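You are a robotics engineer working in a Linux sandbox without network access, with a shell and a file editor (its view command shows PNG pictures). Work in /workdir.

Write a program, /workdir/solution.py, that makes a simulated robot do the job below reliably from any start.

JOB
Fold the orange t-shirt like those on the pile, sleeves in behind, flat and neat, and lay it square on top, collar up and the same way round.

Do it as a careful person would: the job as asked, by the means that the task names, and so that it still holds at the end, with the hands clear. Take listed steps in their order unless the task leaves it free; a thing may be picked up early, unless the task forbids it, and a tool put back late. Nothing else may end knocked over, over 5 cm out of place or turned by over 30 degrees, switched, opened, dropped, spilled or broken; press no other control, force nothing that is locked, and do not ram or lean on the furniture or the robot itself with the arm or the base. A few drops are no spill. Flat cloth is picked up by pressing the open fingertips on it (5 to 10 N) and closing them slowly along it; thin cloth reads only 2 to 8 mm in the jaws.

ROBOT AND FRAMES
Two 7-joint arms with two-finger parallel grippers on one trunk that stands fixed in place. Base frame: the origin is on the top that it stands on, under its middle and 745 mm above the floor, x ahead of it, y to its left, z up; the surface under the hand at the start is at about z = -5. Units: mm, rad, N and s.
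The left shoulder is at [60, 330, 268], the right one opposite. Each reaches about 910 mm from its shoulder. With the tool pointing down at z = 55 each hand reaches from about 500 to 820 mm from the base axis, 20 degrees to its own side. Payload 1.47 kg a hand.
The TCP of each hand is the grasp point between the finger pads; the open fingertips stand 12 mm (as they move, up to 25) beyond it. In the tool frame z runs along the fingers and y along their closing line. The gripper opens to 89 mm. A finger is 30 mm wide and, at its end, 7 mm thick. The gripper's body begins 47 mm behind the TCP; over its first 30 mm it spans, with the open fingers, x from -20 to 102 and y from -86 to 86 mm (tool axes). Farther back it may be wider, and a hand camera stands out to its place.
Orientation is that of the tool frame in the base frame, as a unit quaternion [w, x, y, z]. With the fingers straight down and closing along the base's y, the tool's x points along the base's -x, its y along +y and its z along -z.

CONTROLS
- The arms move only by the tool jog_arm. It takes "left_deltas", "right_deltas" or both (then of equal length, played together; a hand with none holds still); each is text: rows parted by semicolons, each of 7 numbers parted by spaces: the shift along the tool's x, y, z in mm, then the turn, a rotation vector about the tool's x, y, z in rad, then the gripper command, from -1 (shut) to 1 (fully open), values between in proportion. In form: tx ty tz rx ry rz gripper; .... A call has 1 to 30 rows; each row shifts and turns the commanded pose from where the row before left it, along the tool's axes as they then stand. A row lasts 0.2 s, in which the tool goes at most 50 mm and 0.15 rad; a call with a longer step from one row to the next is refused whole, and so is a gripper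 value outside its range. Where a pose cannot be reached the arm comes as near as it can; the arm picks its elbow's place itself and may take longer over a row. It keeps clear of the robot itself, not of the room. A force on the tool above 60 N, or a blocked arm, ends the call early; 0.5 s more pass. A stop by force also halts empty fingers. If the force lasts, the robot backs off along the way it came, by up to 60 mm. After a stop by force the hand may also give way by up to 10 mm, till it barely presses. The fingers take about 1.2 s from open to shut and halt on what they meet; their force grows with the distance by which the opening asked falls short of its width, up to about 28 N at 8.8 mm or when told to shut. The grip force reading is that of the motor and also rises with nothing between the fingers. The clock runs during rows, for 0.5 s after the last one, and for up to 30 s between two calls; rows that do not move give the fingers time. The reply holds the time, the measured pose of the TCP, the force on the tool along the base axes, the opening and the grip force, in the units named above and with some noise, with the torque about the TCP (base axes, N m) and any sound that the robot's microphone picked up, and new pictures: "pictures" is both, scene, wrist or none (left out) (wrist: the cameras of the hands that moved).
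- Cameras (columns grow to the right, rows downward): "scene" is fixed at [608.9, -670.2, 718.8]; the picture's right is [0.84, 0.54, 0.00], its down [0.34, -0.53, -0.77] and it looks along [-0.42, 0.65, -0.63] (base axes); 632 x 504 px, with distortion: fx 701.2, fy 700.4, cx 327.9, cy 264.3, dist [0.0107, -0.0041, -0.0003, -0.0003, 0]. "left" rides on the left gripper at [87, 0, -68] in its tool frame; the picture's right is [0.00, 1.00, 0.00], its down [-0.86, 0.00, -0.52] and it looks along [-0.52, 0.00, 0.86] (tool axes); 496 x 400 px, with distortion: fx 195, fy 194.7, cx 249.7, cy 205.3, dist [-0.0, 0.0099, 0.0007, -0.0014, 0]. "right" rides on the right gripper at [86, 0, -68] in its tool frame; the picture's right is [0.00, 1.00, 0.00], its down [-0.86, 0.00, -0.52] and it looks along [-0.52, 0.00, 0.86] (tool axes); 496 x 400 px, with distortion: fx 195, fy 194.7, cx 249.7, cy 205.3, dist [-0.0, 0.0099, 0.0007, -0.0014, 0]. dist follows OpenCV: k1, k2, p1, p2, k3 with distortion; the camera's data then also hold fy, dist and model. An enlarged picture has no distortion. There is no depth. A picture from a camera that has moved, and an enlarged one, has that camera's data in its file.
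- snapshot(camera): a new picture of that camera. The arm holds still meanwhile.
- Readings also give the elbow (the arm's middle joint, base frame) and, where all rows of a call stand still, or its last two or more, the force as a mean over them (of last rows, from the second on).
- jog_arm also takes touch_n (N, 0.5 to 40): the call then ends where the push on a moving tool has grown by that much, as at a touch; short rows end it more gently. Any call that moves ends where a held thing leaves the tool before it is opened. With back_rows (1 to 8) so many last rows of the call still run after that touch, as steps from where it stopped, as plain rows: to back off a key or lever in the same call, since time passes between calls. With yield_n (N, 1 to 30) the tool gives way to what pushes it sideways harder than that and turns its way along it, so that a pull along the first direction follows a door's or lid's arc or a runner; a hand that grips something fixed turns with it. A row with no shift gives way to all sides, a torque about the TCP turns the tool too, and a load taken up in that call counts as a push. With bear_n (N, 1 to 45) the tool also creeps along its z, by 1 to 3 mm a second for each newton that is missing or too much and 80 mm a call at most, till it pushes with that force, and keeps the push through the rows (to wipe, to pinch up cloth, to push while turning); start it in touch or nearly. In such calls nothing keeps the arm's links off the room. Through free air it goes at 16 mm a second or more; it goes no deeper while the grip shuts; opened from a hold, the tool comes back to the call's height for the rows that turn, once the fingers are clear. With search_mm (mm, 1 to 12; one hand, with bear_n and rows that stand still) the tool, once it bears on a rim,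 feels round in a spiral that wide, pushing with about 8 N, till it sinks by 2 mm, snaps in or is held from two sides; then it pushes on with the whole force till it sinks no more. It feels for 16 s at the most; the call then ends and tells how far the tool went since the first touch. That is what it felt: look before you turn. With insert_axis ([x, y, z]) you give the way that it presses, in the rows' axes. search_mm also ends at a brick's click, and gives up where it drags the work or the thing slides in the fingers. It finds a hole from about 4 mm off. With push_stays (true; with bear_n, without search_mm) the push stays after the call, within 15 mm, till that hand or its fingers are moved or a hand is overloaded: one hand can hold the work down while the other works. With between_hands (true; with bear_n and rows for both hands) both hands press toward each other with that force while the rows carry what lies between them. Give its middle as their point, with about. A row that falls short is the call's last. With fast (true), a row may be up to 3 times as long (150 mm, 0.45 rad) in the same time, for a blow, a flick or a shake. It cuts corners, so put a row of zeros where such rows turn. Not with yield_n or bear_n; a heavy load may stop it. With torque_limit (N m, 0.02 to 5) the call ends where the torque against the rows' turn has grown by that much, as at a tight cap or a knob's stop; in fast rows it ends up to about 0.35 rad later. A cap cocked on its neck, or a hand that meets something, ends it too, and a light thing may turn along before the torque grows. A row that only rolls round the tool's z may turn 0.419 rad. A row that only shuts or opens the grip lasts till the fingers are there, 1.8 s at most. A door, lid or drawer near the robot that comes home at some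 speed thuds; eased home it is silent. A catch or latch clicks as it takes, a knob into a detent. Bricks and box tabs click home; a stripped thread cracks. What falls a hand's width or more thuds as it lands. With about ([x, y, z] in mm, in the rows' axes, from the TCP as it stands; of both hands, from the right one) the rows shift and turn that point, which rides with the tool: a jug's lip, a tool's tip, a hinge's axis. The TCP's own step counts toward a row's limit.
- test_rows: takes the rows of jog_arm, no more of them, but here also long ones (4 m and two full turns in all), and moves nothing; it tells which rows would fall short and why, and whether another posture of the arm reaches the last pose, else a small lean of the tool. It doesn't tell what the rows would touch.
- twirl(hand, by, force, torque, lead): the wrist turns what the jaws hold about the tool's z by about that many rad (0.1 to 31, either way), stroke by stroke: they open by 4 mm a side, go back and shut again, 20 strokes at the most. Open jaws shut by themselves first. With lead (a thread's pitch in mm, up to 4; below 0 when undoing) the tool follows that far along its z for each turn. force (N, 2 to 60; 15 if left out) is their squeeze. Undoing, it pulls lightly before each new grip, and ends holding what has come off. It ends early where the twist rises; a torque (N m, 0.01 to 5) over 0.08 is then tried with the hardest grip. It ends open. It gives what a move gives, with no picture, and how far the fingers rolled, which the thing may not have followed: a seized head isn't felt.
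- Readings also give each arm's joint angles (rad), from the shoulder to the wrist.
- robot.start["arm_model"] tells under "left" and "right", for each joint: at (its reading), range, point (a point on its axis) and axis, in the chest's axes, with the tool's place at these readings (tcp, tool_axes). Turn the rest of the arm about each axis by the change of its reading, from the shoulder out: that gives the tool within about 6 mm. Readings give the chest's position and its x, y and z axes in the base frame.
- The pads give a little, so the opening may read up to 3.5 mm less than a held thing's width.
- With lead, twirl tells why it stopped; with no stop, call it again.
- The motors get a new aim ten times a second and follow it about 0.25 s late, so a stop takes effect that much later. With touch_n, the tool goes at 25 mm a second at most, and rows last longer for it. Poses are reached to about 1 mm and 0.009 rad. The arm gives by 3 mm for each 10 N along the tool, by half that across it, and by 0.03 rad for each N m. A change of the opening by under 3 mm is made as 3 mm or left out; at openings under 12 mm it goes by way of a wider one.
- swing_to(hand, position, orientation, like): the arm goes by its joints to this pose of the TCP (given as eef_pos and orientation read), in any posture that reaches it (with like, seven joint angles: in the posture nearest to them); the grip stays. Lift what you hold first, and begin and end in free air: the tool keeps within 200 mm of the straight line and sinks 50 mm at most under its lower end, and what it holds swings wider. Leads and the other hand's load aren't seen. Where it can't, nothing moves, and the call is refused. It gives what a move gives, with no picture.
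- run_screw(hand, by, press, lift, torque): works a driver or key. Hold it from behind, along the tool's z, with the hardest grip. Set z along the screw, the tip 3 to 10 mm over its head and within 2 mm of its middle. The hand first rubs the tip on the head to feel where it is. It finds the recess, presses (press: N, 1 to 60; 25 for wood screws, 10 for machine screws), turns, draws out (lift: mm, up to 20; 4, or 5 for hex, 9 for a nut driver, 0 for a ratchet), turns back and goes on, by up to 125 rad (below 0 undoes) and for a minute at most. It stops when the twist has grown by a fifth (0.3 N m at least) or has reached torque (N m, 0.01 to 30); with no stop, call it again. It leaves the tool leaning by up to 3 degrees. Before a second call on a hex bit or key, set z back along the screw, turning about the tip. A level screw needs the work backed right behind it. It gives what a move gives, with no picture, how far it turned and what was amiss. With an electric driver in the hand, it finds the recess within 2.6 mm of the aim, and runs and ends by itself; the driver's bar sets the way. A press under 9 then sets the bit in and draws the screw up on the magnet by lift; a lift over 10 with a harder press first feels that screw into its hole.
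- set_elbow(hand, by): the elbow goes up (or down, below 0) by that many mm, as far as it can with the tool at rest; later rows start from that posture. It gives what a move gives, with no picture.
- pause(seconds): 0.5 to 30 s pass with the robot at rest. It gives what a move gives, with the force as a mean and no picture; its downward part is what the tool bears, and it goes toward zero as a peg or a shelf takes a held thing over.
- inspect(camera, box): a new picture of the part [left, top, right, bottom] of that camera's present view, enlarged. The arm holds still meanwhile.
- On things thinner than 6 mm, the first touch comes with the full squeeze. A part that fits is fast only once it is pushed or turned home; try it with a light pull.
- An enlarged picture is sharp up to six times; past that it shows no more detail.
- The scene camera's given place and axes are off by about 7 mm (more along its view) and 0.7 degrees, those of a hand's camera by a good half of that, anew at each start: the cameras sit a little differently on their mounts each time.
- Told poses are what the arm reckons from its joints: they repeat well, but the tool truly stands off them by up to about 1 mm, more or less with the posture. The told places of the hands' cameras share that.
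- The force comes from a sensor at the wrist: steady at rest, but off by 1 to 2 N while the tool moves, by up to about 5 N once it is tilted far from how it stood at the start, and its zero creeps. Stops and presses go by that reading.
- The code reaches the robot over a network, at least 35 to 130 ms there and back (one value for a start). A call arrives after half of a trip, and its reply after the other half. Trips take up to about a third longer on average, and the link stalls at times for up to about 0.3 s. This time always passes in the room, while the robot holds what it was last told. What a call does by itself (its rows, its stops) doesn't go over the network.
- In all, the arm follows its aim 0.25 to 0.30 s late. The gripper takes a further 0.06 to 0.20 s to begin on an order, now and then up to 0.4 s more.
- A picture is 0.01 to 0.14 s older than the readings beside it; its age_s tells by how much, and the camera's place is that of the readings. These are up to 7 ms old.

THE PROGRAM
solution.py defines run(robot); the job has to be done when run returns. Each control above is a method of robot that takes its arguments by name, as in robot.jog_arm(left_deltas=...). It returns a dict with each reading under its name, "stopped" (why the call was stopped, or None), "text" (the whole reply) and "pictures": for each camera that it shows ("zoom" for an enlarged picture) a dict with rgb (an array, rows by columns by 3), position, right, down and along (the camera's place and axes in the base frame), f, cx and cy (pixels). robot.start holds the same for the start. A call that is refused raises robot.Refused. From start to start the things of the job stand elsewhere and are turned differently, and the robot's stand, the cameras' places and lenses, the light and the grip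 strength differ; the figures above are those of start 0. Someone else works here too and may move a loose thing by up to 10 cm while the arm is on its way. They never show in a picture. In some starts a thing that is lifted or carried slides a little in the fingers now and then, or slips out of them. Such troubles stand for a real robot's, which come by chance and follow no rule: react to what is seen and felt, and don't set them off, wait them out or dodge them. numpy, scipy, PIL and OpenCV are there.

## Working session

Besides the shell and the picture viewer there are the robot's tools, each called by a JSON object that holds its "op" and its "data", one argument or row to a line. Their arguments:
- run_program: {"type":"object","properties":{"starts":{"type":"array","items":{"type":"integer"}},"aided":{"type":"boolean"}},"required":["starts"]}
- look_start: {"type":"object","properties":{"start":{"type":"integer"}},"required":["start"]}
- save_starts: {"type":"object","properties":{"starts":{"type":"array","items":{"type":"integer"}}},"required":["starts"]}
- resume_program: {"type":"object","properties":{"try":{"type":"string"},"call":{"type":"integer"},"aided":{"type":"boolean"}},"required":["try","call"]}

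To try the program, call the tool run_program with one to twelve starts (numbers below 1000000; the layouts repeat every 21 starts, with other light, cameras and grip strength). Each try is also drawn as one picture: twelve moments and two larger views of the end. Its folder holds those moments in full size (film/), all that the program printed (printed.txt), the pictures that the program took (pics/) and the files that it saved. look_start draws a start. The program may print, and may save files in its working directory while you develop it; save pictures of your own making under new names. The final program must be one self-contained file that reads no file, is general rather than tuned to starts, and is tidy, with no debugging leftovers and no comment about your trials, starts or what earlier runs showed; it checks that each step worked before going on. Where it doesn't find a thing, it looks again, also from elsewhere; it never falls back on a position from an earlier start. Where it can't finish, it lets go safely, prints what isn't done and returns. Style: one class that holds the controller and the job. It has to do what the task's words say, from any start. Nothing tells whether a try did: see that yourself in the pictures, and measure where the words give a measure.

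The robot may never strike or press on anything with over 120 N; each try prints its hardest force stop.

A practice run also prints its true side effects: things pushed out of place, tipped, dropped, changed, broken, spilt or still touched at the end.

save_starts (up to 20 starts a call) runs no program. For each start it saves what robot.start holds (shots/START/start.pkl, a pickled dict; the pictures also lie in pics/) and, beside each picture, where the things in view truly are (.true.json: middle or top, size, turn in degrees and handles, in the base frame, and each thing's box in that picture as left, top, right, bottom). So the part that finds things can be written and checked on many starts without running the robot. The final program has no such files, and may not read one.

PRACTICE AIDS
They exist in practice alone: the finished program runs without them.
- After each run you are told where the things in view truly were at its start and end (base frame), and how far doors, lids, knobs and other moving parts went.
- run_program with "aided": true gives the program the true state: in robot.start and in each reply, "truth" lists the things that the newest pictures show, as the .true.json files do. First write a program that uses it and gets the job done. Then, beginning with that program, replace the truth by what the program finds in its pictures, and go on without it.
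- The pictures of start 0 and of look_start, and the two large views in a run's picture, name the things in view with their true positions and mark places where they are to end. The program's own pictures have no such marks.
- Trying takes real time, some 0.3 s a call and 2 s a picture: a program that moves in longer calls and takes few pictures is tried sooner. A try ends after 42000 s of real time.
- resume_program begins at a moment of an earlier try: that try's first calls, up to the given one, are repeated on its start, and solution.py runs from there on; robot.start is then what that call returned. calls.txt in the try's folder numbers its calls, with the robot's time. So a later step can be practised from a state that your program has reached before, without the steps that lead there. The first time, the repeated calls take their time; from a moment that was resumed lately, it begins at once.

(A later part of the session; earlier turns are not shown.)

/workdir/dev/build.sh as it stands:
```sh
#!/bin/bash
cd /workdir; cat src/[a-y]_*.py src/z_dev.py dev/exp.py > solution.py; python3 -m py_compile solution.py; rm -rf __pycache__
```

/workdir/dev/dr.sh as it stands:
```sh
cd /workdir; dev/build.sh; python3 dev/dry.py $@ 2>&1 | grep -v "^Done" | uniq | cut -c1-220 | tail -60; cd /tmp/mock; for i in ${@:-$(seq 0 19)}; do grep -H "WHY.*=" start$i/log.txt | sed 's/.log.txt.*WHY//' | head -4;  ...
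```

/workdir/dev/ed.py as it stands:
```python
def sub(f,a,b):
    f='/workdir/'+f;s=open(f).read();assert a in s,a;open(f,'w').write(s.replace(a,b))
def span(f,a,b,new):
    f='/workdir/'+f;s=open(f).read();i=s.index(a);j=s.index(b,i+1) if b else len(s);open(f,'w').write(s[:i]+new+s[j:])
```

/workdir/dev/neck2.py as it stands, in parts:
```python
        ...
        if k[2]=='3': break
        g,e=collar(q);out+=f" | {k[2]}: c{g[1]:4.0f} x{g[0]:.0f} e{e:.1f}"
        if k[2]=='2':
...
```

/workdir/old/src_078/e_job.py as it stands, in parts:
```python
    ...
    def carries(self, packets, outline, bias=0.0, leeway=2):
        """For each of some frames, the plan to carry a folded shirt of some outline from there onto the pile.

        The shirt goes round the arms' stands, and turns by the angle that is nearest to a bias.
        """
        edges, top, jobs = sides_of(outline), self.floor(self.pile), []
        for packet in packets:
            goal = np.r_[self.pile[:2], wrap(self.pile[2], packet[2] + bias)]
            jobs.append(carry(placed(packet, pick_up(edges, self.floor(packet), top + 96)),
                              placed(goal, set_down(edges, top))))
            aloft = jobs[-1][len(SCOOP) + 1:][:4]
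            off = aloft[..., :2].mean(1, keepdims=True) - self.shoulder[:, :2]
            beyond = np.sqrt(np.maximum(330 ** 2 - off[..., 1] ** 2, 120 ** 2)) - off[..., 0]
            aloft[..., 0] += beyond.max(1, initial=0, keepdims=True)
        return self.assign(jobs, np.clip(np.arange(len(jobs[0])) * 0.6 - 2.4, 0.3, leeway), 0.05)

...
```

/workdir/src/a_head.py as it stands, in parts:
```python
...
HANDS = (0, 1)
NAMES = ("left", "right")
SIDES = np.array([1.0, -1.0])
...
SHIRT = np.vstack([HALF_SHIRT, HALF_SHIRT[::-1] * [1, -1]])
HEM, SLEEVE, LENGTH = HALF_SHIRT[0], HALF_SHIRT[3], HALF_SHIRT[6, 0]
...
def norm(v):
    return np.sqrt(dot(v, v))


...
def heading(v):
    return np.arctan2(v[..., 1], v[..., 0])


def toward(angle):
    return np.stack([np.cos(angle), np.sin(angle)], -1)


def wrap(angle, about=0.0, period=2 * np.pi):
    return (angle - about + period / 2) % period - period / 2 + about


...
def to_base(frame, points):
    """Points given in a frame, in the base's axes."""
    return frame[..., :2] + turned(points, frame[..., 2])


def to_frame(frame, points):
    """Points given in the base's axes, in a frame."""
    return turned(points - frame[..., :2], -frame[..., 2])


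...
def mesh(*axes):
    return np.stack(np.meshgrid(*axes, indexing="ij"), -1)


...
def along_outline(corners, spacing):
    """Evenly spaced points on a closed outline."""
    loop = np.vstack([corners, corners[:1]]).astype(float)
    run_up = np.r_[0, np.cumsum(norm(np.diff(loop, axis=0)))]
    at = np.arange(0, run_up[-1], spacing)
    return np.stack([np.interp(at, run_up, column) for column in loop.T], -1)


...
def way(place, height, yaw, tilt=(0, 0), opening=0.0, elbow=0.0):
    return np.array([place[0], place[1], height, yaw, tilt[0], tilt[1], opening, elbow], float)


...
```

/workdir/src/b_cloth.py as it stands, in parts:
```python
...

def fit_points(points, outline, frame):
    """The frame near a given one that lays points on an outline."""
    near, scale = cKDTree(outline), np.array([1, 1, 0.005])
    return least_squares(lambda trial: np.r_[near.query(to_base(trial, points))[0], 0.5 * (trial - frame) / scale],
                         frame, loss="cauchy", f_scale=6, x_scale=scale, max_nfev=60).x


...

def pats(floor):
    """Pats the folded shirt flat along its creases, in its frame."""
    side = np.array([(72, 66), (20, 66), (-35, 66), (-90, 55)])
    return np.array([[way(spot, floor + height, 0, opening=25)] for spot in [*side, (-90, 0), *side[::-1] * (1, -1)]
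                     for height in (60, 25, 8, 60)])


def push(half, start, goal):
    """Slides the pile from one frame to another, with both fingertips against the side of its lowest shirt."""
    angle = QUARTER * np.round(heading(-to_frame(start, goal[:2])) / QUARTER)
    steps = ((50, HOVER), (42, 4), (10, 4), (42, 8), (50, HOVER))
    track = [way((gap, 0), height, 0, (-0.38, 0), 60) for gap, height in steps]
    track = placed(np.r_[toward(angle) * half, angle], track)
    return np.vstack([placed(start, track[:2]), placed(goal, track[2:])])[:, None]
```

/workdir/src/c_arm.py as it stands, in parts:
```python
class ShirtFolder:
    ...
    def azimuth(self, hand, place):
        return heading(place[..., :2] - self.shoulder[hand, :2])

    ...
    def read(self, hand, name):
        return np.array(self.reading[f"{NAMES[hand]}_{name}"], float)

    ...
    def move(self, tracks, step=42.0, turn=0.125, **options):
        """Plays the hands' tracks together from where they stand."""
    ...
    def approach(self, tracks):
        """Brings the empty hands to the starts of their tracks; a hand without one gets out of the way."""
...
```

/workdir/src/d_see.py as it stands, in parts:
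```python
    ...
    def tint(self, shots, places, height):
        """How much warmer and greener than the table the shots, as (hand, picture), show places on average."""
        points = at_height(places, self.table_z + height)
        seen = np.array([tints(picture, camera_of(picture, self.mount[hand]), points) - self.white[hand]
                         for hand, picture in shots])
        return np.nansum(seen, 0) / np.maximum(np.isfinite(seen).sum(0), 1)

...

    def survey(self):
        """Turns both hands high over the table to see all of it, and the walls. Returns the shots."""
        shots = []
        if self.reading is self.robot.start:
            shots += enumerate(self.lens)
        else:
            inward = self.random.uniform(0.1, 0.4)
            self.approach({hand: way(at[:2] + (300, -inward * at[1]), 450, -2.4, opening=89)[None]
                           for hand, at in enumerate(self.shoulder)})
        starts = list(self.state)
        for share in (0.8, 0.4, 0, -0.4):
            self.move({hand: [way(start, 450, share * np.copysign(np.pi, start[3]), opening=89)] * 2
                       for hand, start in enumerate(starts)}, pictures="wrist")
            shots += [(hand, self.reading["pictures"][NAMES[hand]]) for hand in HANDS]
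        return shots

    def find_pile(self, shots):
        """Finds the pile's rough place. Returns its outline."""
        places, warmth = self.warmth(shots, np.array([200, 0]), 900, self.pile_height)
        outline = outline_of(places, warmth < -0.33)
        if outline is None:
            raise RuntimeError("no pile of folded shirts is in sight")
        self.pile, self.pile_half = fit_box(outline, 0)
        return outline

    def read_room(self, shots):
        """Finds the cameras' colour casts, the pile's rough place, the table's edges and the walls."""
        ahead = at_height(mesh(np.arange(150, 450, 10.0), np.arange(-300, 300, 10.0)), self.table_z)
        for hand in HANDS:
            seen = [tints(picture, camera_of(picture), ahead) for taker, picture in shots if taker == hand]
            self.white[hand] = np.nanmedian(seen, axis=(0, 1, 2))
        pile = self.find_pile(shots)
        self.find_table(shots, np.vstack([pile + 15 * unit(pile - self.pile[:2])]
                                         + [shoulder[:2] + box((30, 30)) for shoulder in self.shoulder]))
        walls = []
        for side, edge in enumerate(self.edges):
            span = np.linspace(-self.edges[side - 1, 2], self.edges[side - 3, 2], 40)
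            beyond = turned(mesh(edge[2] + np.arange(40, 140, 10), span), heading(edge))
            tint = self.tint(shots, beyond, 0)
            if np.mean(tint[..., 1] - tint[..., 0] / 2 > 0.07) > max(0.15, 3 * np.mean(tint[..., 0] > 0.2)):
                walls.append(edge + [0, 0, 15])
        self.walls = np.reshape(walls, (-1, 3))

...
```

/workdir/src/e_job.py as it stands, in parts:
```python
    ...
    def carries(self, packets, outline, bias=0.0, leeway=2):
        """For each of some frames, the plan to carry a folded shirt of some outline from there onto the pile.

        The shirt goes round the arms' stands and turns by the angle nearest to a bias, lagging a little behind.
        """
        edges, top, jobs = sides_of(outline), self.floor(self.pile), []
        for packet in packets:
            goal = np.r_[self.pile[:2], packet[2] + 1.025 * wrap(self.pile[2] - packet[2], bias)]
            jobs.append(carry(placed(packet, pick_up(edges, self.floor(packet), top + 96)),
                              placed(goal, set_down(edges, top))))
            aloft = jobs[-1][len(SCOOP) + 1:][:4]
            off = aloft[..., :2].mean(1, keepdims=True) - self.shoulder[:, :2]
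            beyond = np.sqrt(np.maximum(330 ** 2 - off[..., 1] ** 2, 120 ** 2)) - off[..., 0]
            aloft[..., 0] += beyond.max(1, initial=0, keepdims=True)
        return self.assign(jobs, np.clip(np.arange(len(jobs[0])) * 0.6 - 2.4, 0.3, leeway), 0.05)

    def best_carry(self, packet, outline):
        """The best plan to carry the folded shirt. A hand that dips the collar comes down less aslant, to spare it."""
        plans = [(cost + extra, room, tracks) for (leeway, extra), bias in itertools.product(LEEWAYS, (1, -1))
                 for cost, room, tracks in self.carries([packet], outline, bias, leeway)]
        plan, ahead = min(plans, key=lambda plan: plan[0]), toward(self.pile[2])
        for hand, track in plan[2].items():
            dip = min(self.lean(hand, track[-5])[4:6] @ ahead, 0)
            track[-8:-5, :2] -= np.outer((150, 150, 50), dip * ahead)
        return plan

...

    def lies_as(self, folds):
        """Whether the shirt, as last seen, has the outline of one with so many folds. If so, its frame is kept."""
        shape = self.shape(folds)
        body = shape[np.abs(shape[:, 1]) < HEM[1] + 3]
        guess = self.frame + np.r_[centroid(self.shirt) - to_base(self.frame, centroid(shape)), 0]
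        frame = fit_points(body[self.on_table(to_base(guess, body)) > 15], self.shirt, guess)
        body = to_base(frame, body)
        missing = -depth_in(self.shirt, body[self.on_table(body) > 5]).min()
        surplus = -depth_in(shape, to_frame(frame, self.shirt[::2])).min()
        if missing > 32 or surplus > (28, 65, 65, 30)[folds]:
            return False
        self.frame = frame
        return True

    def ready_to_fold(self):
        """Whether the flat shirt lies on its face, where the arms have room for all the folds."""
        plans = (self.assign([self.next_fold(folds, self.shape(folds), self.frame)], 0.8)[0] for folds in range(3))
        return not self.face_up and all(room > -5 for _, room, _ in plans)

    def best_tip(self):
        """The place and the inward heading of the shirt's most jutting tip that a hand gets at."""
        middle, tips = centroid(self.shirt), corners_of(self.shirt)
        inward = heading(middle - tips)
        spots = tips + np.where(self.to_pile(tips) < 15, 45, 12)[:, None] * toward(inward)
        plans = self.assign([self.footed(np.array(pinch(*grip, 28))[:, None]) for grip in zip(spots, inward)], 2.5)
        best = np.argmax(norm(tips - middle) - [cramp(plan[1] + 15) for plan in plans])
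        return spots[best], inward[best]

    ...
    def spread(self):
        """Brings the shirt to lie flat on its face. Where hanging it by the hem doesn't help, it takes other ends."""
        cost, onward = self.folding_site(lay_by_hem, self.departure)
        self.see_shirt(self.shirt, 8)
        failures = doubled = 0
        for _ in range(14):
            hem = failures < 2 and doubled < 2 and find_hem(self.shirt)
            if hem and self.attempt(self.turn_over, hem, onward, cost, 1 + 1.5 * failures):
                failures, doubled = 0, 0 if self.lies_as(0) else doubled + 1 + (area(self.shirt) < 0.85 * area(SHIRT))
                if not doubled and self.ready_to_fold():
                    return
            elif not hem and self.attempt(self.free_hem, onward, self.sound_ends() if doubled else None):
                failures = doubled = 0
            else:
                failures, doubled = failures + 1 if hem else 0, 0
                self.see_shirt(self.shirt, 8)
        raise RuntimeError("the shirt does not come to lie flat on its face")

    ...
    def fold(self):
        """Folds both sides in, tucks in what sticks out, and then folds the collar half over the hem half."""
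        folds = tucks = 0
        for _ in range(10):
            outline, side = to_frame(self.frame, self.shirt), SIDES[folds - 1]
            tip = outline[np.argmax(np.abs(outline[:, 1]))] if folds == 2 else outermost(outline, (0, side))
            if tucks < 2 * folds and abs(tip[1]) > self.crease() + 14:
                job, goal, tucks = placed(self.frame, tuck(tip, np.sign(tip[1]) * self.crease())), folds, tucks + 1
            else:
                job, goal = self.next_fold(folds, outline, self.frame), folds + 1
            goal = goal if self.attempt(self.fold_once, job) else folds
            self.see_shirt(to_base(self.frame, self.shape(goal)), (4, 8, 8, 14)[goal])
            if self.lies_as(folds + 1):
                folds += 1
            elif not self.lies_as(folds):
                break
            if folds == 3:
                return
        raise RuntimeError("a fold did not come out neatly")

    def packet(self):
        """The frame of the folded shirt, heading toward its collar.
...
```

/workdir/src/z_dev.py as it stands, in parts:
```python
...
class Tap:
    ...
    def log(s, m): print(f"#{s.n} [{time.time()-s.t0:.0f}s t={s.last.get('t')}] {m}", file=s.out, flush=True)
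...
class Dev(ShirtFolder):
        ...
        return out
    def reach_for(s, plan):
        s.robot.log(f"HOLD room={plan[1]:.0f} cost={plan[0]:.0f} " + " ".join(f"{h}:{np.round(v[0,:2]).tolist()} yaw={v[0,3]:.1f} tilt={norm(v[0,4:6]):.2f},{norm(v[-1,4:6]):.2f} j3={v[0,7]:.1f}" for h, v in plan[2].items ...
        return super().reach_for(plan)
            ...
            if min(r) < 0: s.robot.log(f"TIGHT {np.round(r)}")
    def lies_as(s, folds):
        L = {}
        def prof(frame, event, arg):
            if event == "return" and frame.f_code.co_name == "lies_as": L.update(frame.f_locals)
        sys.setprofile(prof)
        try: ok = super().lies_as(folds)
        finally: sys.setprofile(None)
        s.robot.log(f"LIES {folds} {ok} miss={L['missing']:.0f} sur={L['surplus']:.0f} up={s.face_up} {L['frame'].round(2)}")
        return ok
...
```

View /workdir/dev/m.png

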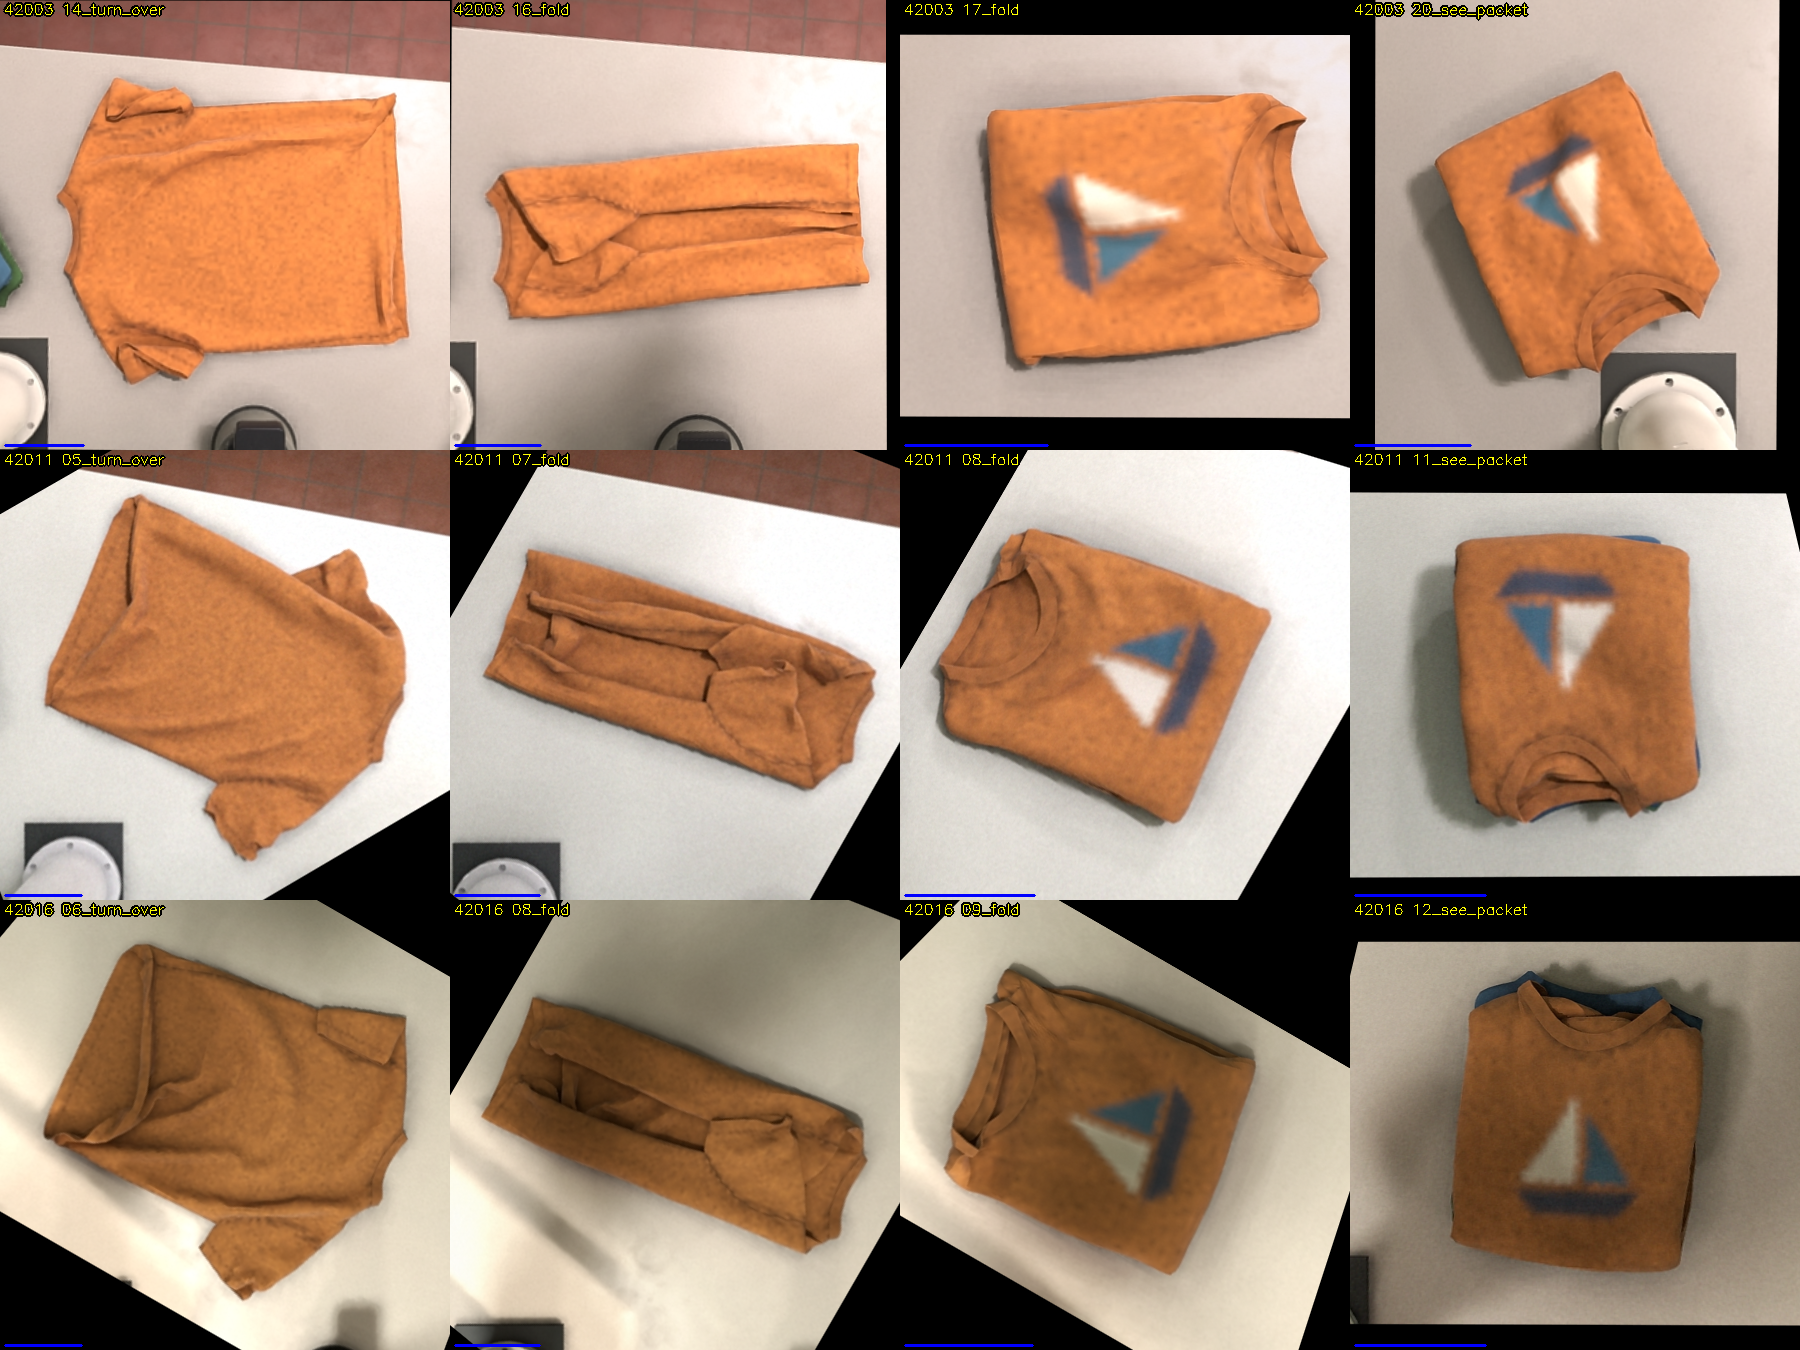

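```bash
cd /workdir && cp -r src old/src_079 && python3 - <<'E'
import sys;sys.path.insert(0,'dev')
from ed import *
span('src/d_see.py','    def survey(self):','    def find_pile','''    def survey(self):
        """Turns both hands high over the table to see all of it, and the walls. Returns the shots.

        It does so where the hands stood at first, and each later time from somewhere beside that.
        """
        def post(hand, roll):
            return way(places[hand], 450, self.azimuth(hand, places[hand]) + roll, opening=89)[None]

        places, shots = np.array([self.robot.start[f"{name}_eef_pos"][:2] for name in NAMES], float), []
        if self.reading is self.robot.start:
            shots += enumerate(self.lens)
        else:
            places += 70 * toward(self.random.uniform(-np.pi, np.pi))
            self.approach({hand: post(hand, -2.5 * SIDES[hand]) for hand in HANDS})
        senses = [np.copysign(1, state[3] - self.azimuth(hand, state)) for hand, state in enumerate(self.state)]
        for roll in np.linspace(2.5, -2.5, 5):
            self.move({hand: post(hand, roll * senses[hand])[[0, 0]] for hand in HANDS}, pictures="wrist")
            shots += [(hand, self.reading["pictures"][NAMES[hand]]) for hand in HANDS]
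        return shots

''')
sub('src/d_see.py','''            tint = self.tint(shots, beyond, 0)
            if np.mean(tint[..., 1] - tint[..., 0] / 2 > 0.07) > max(0.15, 3 * np.mean(tint[..., 0] > 0.2)):
''','''            green = self.tint(shots, beyond, 0) @ (-0.5, 1)
            if np.count_nonzero(green > 0.07) > max(0.42 * np.count_nonzero(green), 0.1 * green.size):
''')
sub('src/e_job.py','''        The shirt goes round the arms' stands and turns by the angle nearest to a bias, lagging a little behind.
''','''        The shirt goes round the arms' stands, and turns by the angle that is nearest to a bias.
''')
sub('src/e_job.py','''packet[2] + 1.025 * wrap(self.pile[2] - packet[2], bias)]''','''wrap(self.pile[2], packet[2] + bias)]''')
sub('src/e_job.py','''        """The best plan to carry the folded shirt. A hand that dips the collar comes down less aslant, to spare it."""
''','''        """The best plan to carry the folded shirt onto the pile.

        A hand that dips the collar comes down steeper, so as not to crush it, and stops short, as its side slides on.
        """
''')
sub('src/e_job.py','''            track[-8:-5, :2] -= np.outer((150, 150, 50), dip * ahead)
''','''            track[-8:, :2] += np.outer((-90, -90, 10, 60, 60, 60, 60, 60), dip * ahead)
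''')
sub('src/b_cloth.py','''def fit_points(points''','''def find_collar(outline):
    """How far the collar lies beside the shirt's middle line, in the frame of the hem; zero if it doesn't show."""
    collar = along_outline(SHIRT, 3) - (LENGTH, 0)
    collar = collar[norm(collar) < 76]
    shifts = np.arange(-33, 34, 3)
    frames = mesh(LENGTH - 9 + shifts, shifts, np.linspace(-0.24, 0.24, 7)).reshape(-1, 1, 3)
    misses = np.minimum(cKDTree(outline).query(to_base(frames, collar))[0], 10).mean(1)
    return frames[misses.argmin(), 0, 1] if misses.min() < 5 else 0.0


def fit_points(points''')
sub('src/e_job.py','''        for _ in range(10):
            outline, side =''','''        for _ in range(10):
            if folds < 2:
                self.frame[2] += 0.7 * find_collar(to_frame(self.frame, self.shirt)) / LENGTH
            outline, side =''')
sub('src/e_job.py','''        """Folds both sides in, tucks in what sticks out, and then folds the collar half over the hem half."""''','''        """Folds both sides in about the collar, tucks in what sticks out, and folds the collar down on the hem."""''')
sub('src/e_job.py','''    def lies_as(self, folds):''','''    def lies_as(self, folds, slack=32):''')
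sub('src/e_job.py','''if missing > 32 or''','''if missing > slack or''')
sub('src/e_job.py','''    def best_tip(self):''','''    def lies_smooth(self):
        """Whether the flat shirt shows its full width and both sleeves, and so hides no pleat."""
        return self.lies_as(0, 22) and np.outer(SIDES, to_frame(self.frame, self.shirt)[:, 1]).max(1).min() > 175

    def best_tip(self):''')
sub('src/e_job.py','''        """Brings the shirt to lie flat on its face. Where hanging it by the hem doesn't help, it takes other ends."""
''','''        """Brings the shirt to lie flat on its face, and once more if it then lies rumpled.

        Where hanging it by the hem doesn't help, it takes other ends.
        """
''')
sub('src/e_job.py','''        failures = doubled = 0
        for _ in range(14):''','''        failures = doubled = rumpled = 0
        for _ in range(14):''')
sub('src/e_job.py','''                if not doubled and self.ready_to_fold():
                    return
''','''                if not doubled and self.ready_to_fold():
                    if rumpled or self.lies_smooth():
                        return
                    rumpled += 1
''')
span('src/b_cloth.py','def pats(floor):','def push(','''def pats(floor):
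    """Pats the folded shirt flat down its middle and along its creases, in its frame."""
    side = np.array([(-90, 55), (-35, 66), (20, 66), (72, 66)])
    spots = [(10, 0), (-40, 0), (-90, 0), *side, *side[::-1] * (1, -1)]
    return np.array([[way(spot, floor + height, 0, opening=25)] for spot in spots for height in (60, 25, 8, 60)])


''')
sub('src/z_dev.py','def lies_as(s, folds):','def lies_as(s, folds, *a):')
sub('src/z_dev.py','super().lies_as(folds)','super().lies_as(folds, *a)')
sub('src/z_dev.py','''    def reach_for(s, plan):''','''    def read_room(s, shots):
        super().read_room(shots); s.robot.log(f"WALLS {[(round(float(heading(w)), 1), int(w[2])) for w in s.walls]}")
    def reach_for(s, plan):''')
E
cat > /tmp/c.py <<'E'
import sys;sys.path.insert(0,'/workdir/dev')
src=open('/workdir/dev/neck2.py').read().replace('c{g[1]:4.0f} x{g[0]:.0f} e{e:.1f}','{g[1]:4.0f} {find_collar(q):4.0f}');sys.argv=['','07[789]*'];exec(src)
E
python3 /tmp/c.py; timeout 500 bash dev/dr.sh 6 12 2>&1 | tail
```

```text
078 21000  miss 25 neck   24 | 0:   12   12 | 1:   12   12 | 2:   12   12 sh 90,-98 | 2:   12    0 sh 62,-100
078 21023  miss 17 neck   17 | 0:    6    9 | 1:   15   15 | 2:   24   24 sh 68,-110
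078 21002  miss  8 neck   12 | 0:    6    6 | 1:    6    6 | 2:    9    9 sh 82,-99
078 21018  miss 11 neck    7 | 0:    0    0 | 1:    3    3 | 2:    9    6 sh 79,-95
077 236    miss 20 neck    4 | 0:    0   -3 | 1:   12   15 | 2:    3    9 sh 91,-93
077 237    miss  7 neck    3 | 0:    3    3 | 1:   -3   -6 | 2:    0    0 sh 93,-89
078 21019  miss 15 neck    2 | 0:   -3   -3 | 1:   -6   -6 | 2:   -3   -3 sh 89,-82 | 2:    3    3 sh 84,-89
078 21009  miss 13 neck    1 | 0:   -3    0 | 1:   15   12 | 2:    9    6 sh 79,-98
077 234    miss 30 neck    0 | 0:   21   21 | 1:    9    6 | 2:    6    6 sh 93,-93 | 2:   12    9 sh 68,-96
077 232    miss  8 neck   -2 | 0:    6    6 | 1:   -3   -3 | 2:   -3   -3 sh 88,-80
078 21017  miss 21 neck   -4 | 0:   12   12 | 1:    9    9 | 2:    9    9 sh 79,-98
078 21012  miss 17 neck   -4 | 0:    0    3 | 1:   -6   -6 | 2:   -6   -6 sh 91,-78
077 233    miss 10 neck   -5 | 0:    3    3 | 1:   -6   -6 | 2:   -3   -3 sh 91,-79
077 241    miss 29 neck   -8 | 0:   -6   -6 | 1:    0    0 | 2:   -3    0 sh 90,-77
077 246    miss 17 neck   -8 | 0:    0    3 | 1:   -6  -15 | 2:   -6   -6 sh 104,-81 | 2:   -9   -9 sh 92,-77
077 245    miss  9 neck  -10 | 0:    3    3 | 1:   -3   -3 | 2:    0    0 sh 92,-88
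078 21006  miss 16 neck  -11 | 0:    0   -3 | 1:  -15  -15 | 2:   -6   -6 sh 103,-80 | 2:   -3   -3 sh 87,-83
078 21005  miss 15 neck  -12 | 0:   -3   -3 | 1:   -3   -3 | 1:    6    3 | 2:   -3   -3 sh 88,-81
078 21013  miss 18 neck  -15 | 0:   -6   -6 | 1:   -6   -6 | 2:    3    3 sh 94,-89
077 247    miss 10 neck  -17 | 0:   -6   -3 | 1:  -21  -21 | 2:  -15  -15 sh 106,-72
078 21007  miss 15 neck  -18 | 0:    6    6 | 1:   -3   -3 | 2:   -6   -6 sh 96,-81
079 20     miss 26 neck  nan | 0:   -3   -3 | 1:   -3   -3 | 2:    0    0 sh 92,-88
079 42001  miss 15 neck  nan | 0:    0    0 | 1:    3    3 | 2:    6    6 sh 81,-92
079 42002  miss  8 neck  nan | 0:    0    0 | 1:    9   12 | 2:   15   15 sh 74,-103
079 42003  miss  9 neck  nan | 0:   -3   -3 | 1:  -15  -15 | 2:  -12  -12 sh 100,-77
079 42004  miss 14 neck  nan | 0:    3    0 | 1:    0   -3 | 2:    0    3 sh 88,-91
079 42008  miss 13 neck  nan | 0:    3    0 | 1:   -3   -3 | 2:    0    0 sh 84,-87
079 42009  miss 13 neck  nan | 0:    6    9 | 1:    3    3 | 2:    0    6 sh 83,-89
079 42010  miss 11 neck  nan | 0:    0   -3 | 1:   -3   -3 | 2:    3    6 sh 86,-94
079 42011  miss 26 neck  nan | 0:   15   15 | 1:   12   12 | 2:   12   12 sh 73,-99
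079 42014  miss 29 neck  nan | 0:    6    6 | 1:  -15  -15 | 2:  -15  -15 sh 123,-70 | 2:   -6   -6 sh 89,-71
079 42016  miss 24 neck  nan | 0:    9    9 | 1:    6    6 | 2:    0    0 sh 87,-85
The orange shirt lies folded on the pile.
6 t 229.3 calls 110 cpu 139 rooms 23/1 31/0 24/1 16/6 11/21 13/9 16/17 17/3 31/0 24/0 sites 189 124 19 3 140 least [ 12. -14.  23.] [59. 21. 59.]
The orange shirt lies folded on the pile.
12 t 261.7 calls 127 cpu 175 rooms 25/0 29/0 6/18 6/21 17/14 14/9 11/23 35/0 8/72 13/13 16/7 sites 302 311 68 25 323 least [-15. -15.  11.] [84. 84. 86.]
start12 logged arms15-14@28/29=12 R:lock3@1/29=16 R:lean0@5/29=18
```

```bash
cd /workdir && python3 dev/seq2.py 079_start42009/,078_start21009/,078_start21023/,079_start42003/,077_start233/,079_start42008/ 8 250; grep -E "SITE|HOLD|LOOK|TROUBLE|take_hold" runs/079_start42009/log.txt | cut -c1-210 | head -44
```

```text
#18 [64s t=None] LOOK 01_see_pile z=-2.1 None
#18 [287s t=None] SITE folding_site cost=65 [480.   270.     4.32] 79s
#18 [387s t=None] SITE folding_site cost=71 [523.82 194.19   3.99] 100s
#21 [420s t=None] LOOK 02_spread z=-2.1 None
#21 [464s t=None] SITE staging_site cost=10 [286.67   2.32   6.28] 44s
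#21 [468s t=None] SITE trail_out cost=1 [ 390.   -180.      1.57] 4s
#21 [468s t=None] HOLD room=31 cost=0 0:[363.0, -27.0] yaw=-3.2 tilt=0.00,0.00 j3=0.0
#24 [500s t=101.7]   move<take_hold<trail_out<free_hem  363 -27 27 o=28.0 F=0 0 4 q=0.8 0.3 0.1 2.2 -0.0 0.6 -2.3 | 283 -380 493 o=88.5 F=0 0 0 q=-0.2 -0.6 0.0 1.8 0.0 2.0 1.3
#25 [738s t=110.4]   move<take_hold<trail_out<free_hem  363 -29 26 o=4.5 F=0 -0 6 q=0.8 0.3 0.1 2.2 -0.0 0.5 -2.3 | 283 -380 493 o=88.5 F=0 0 0 q=-0.2 -0.6 0.0 1.8 0.0 2.0 1.3
#30 [1084s t=None] LOOK 03_trail_out z=-2.1 None
#30 [1084s t=None] HOLD room=28 cost=0 0:[409.0, 281.0] yaw=-1.5 tilt=0.00,0.00 j3=0.0 1:[452.0, -139.0] yaw=1.7 tilt=0.00,0.00 j3=0.0
#34 [1108s t=138.8]   move<take_hold<hang<free_hem  408 280 27 o=27.5 F=-0 0 2 q=0.2 0.1 -0.0 2.7 -0.0 0.4 -1.3 | 454 -139 28 o=27.5 F=-1 -1 5 q=0.3 0.3 0.1 2.4 -0.1 0.5 -1.2
#35 [1430s t=147.7]   move<take_hold<hang<free_hem  411 280 26 o=6.8 F=-2 0 8 q=0.1 0.1 -0.0 2.7 0.0 0.4 -1.3 | 453 -139 28 o=4.8 F=0 -1 7 q=0.3 0.3 0.1 2.4 -0.1 0.5 -1.2
#41 [1673s t=None] LOOK 04_free_hem z=-2.1 None
#41 [1700s t=None] SITE staging_site cost=12 [ 259.05 -185.34    1.16] 27s
#41 [1700s t=None] HOLD room=23 cost=2 0:[592.0, 208.0] yaw=-2.4 tilt=0.05,0.05 j3=-0.4 1:[394.0, 22.0] yaw=0.6 tilt=0.04,0.04 j3=-0.2
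#45 [1736s t=190.8]   move<take_hold<hang<free_hem  593 205 29 o=28.5 F=0 -0 5 q=0.5 0.6 -0.3 1.9 0.2 0.7 -2.3 | 395 22 27 o=27.5 F=1 0 2 q=1.0 0.4 -0.2 2.1 0.2 0.6 0.1
#46 [1986s t=199.0]   move<take_hold<hang<free_hem  593 206 28 o=4.0 F=1 -1 7 q=0.5 0.6 -0.3 1.9 0.2 0.7 -2.3 | 396 22 26 o=3.2 F=1 -0 6 q=1.0 0.4 -0.2 2.2 0.2 0.6 0.1
#53 [2375s t=None] LOOK 05_free_hem z=-2.1 None
#53 [2394s t=None] SITE staging_site cost=46 [ 391.57 -266.99    1.48] 19s
#53 [2395s t=None] HOLD room=3 cost=22 1:[556.0, 184.0] yaw=-0.4 tilt=0.06,0.56 j3=-0.1 0:[318.0, 281.0] yaw=-0.4 tilt=0.05,0.45 j3=0.0
#58 [2433s t=251.4]   move<take_hold<hang<turn_over  320 281 28 o=30.0 F=-1 0 6 q=0.2 -0.2 -0.0 2.9 0.0 0.4 -0.2 | 556 182 27 o=30.5 F=-0 0 3 q=0.8 1.1 -0.0 0.9 0.1 1.1 1.1
#59 [2636s t=259.4]   move<take_hold<hang<turn_over  319 281 28 o=2.8 F=0 -1 7 q=0.2 -0.2 0.0 2.9 0.0 0.4 -0.2 | 557 184 26 o=2.8 F=-1 -1 7 q=0.8 1.1 -0.0 0.9 0.1 1.1 1.1
#67 [2903s t=None] LOOK 06_turn_over z=-2.1 None
#67 [2923s t=None] SITE staging_site cost=49 [1.4519e+02 6.2130e+01 4.0000e-02] 20s
#67 [2924s t=None] HOLD room=22 cost=6 0:[283.0, 131.0] yaw=-1.5 tilt=0.08,0.08 j3=-0.0 1:[259.0, -248.0] yaw=1.6 tilt=0.22,0.22 j3=-0.5
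#71 [2956s t=310.5]   move<take_hold<hang<free_hem  285 129 27 o=28.8 F=1 -0 4 q=0.8 -0.0 -0.0 2.8 -0.0 0.5 -0.8 | 265 -242 29 o=28.5 F=2 -0 7 q=0.9 -0.3 -0.5 2.9 -0.4 0.7 -0.8
#72 [3186s t=318.7]   move<take_hold<hang<free_hem  286 129 26 o=3.2 F=-1 -0 8 q=0.8 -0.0 -0.0 2.8 0.0 0.5 -0.8 | 261 -243 29 o=3.2 F=1 -1 7 q=0.9 -0.3 -0.5 2.9 -0.4 0.7 -0.8
#79 [3435s t=None] LOOK 07_free_hem z=-2.1 None
#79 [3461s t=None] SITE folding_site cost=60 [510.16 174.75   4.  ] 26s
#79 [3462s t=None] HOLD room=21 cost=2 0:[248.0, 141.0] yaw=-1.4 tilt=0.02,0.50 j3=0.0 1:[300.0, -118.0] yaw=1.7 tilt=0.03,0.45 j3=0.2
#83 [3495s t=372.2]   move<take_hold<hang<turn_over  248 140 26 o=29.5 F=0 -1 2 q=0.8 -0.2 0.0 3.0 0.0 0.4 -0.6 | 300 -118 26 o=30.0 F=0 0 1 q=0.5 -0.0 0.2 2.8 0.1 0.3 -1.1
#84 [3651s t=380.2]   move<take_hold<hang<turn_over  249 140 25 o=2.0 F=-2 1 11 q=0.8 -0.2 0.0 3.0 0.0 0.4 -0.6 | 302 -117 26 o=3.2 F=0 1 7 q=0.5 -0.0 0.2 2.8 0.1 0.3 -1.1
#91 [3847s t=None] LOOK 08_turn_over z=-2.1 None
#91 [3875s t=None] SITE folding_site cost=140 [443.94 183.97   4.38] 28s
#91 [3894s t=None] SITE staging_site cost=18 [ 395.97 -117.54    1.86] 19s
#91 [3895s t=None] HOLD room=14 cost=5 1:[607.0, 88.0] yaw=2.4 tilt=0.01,0.50 j3=0.2 0:[407.0, 258.0] yaw=-0.7 tilt=0.02,0.51 j3=-0.0
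#95 [3930s t=440.0]   move<take_hold<hang<turn_over  407 258 26 o=30.0 F=-1 0 4 q=0.2 0.1 -0.0 2.7 -0.0 0.4 -0.5 | 607 87 26 o=30.0 F=2 0 7 q=0.5 1.0 0.2 1.1 -0.2 1.1 -1.7
#96 [4100s t=452.4]   move<take_hold<hang<turn_over  408 257 25 o=1.5 F=-2 0 8 q=0.2 0.1 -0.0 2.7 -0.0 0.4 -0.5 | 607 89 27 o=2.8 F=-1 -1 7 q=0.5 1.0 0.2 1.1 -0.2 1.1 -1.7
#104 [4288s t=None] LOOK 09_turn_over z=-2.1 None
#104 [4314s t=None] SITE folding_site cost=63 [529.69 140.63   3.89] 26s
#104 [4315s t=None] HOLD room=24 cost=2 0:[256.0, -144.0] yaw=0.3 tilt=0.02,0.45 j3=0.2 1:[524.0, -69.0] yaw=3.4 tilt=0.02,0.47 j3=0.1
#110 [4348s t=518.5]   move<take_hold<hang<turn_over  256 -145 26 o=29.5 F=0 -0 0 q=1.1 0.5 0.1 2.1 -0.1 0.6 1.6 | 525 -68 27 o=29.5 F=-0 0 1 q=0.4 0.5 0.1 2.0 -0.1 0.7 -2.7
#111 [4421s t=526.4]   move<take_hold<hang<turn_over  256 -144 25 o=4.8 F=-0 1 7 q=1.1 0.5 0.1 2.1 -0.1 0.6 1.6 | 524 -68 26 o=2.0 F=-1 1 7 q=0.4 0.5 0.2 2.0 -0.2 0.7 -2.7
```

View /workdir/dev/m.png

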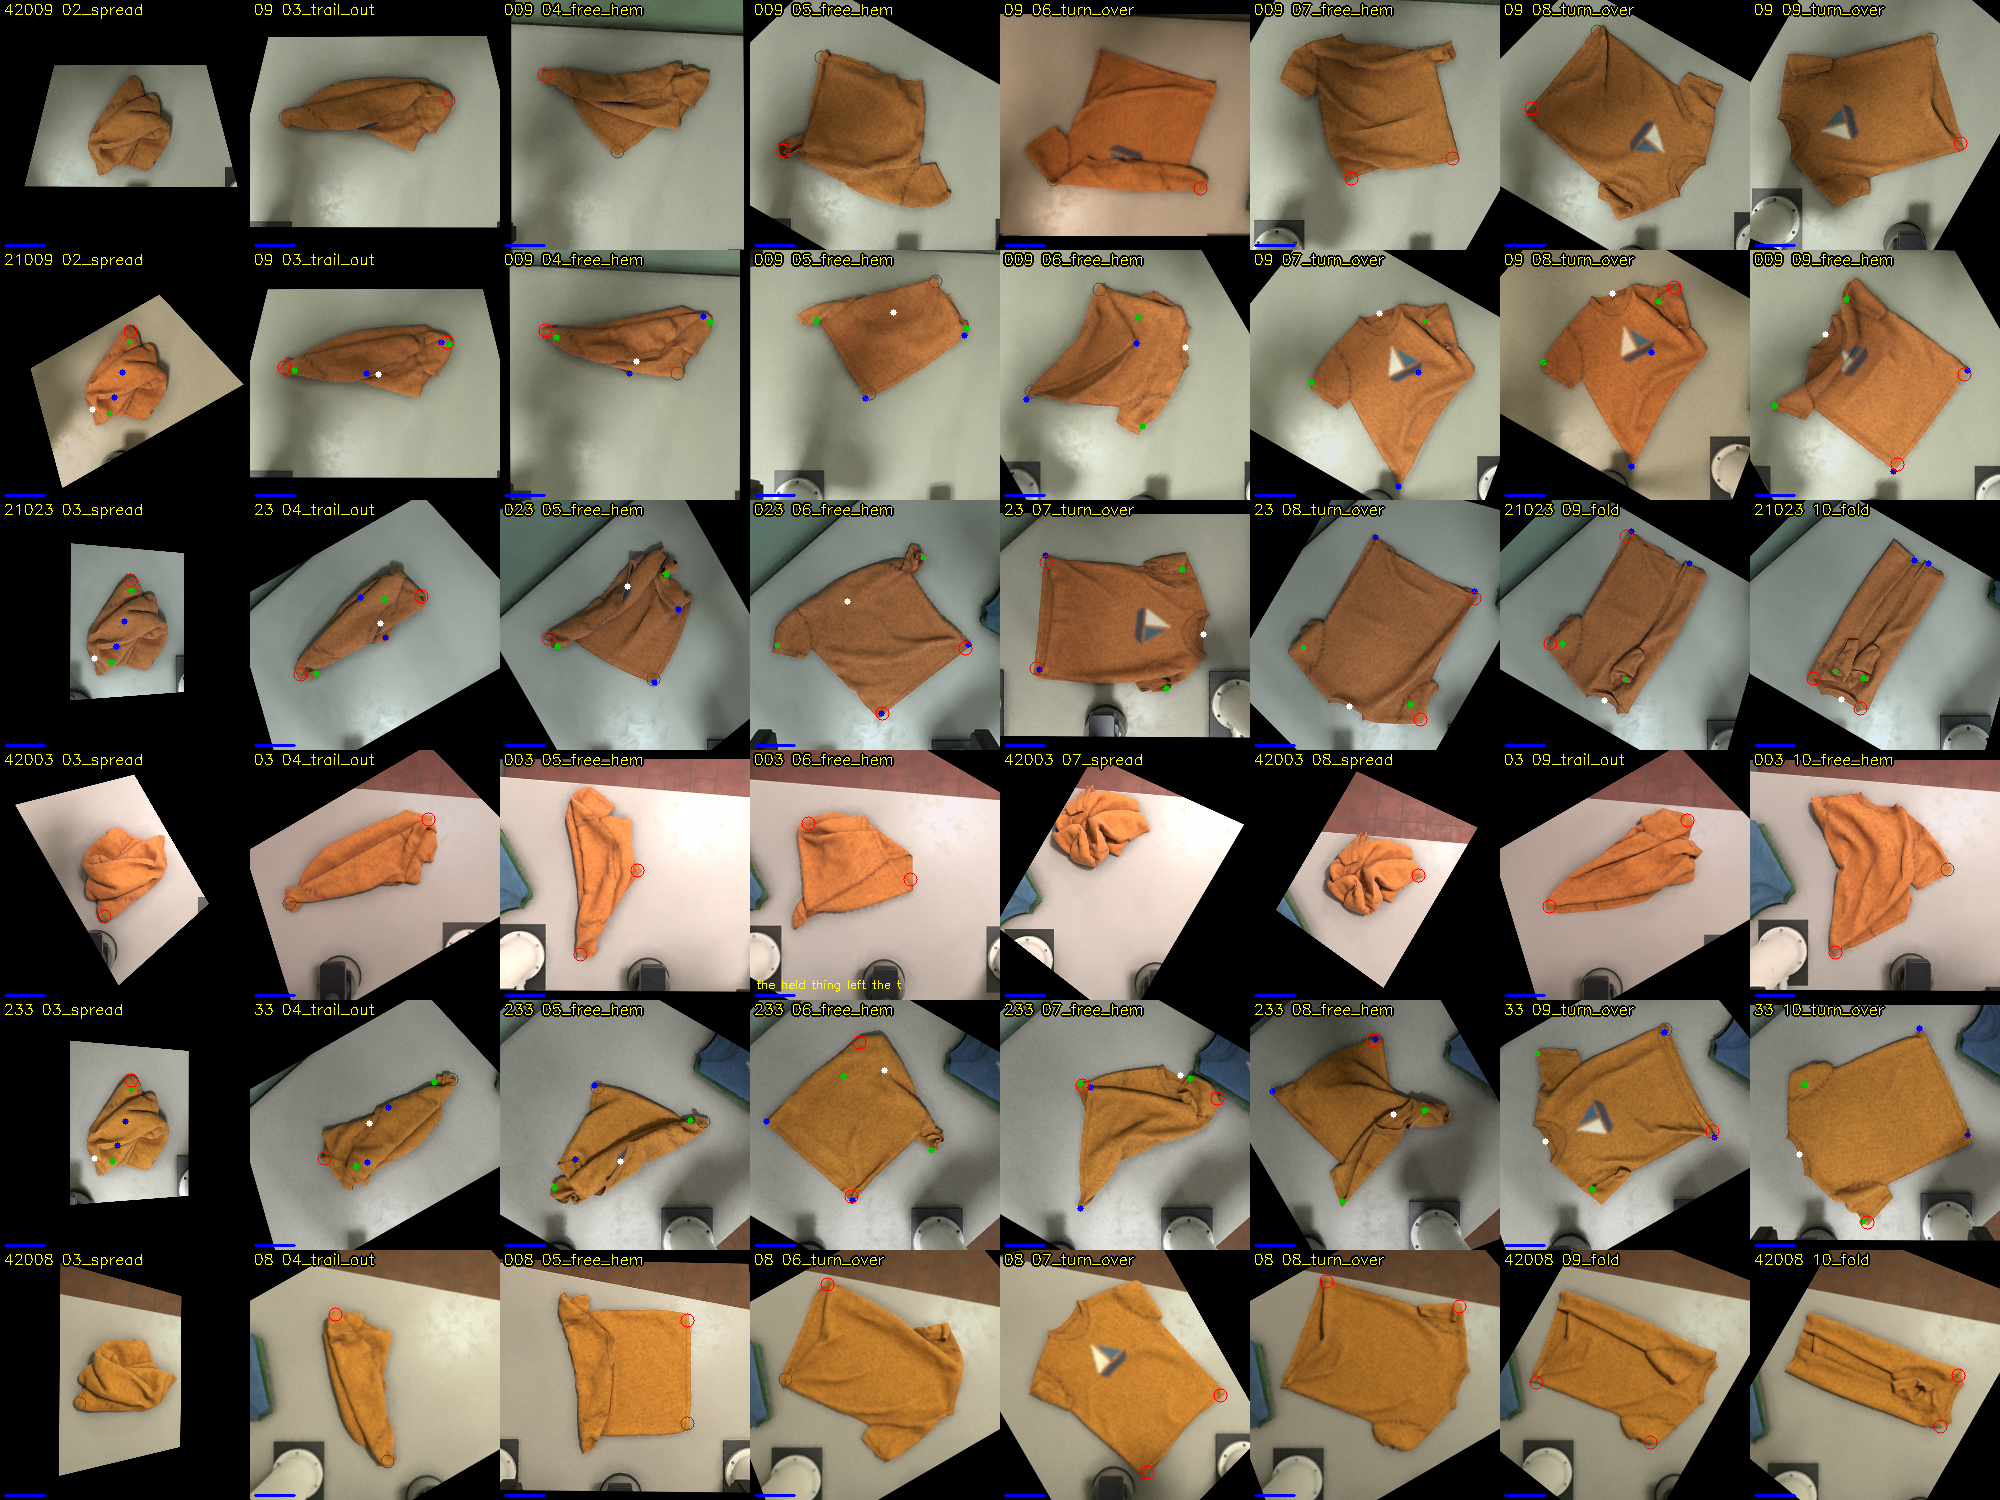

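```bash
cd /workdir && bash dev/build.sh
```

```text
(no output)
```

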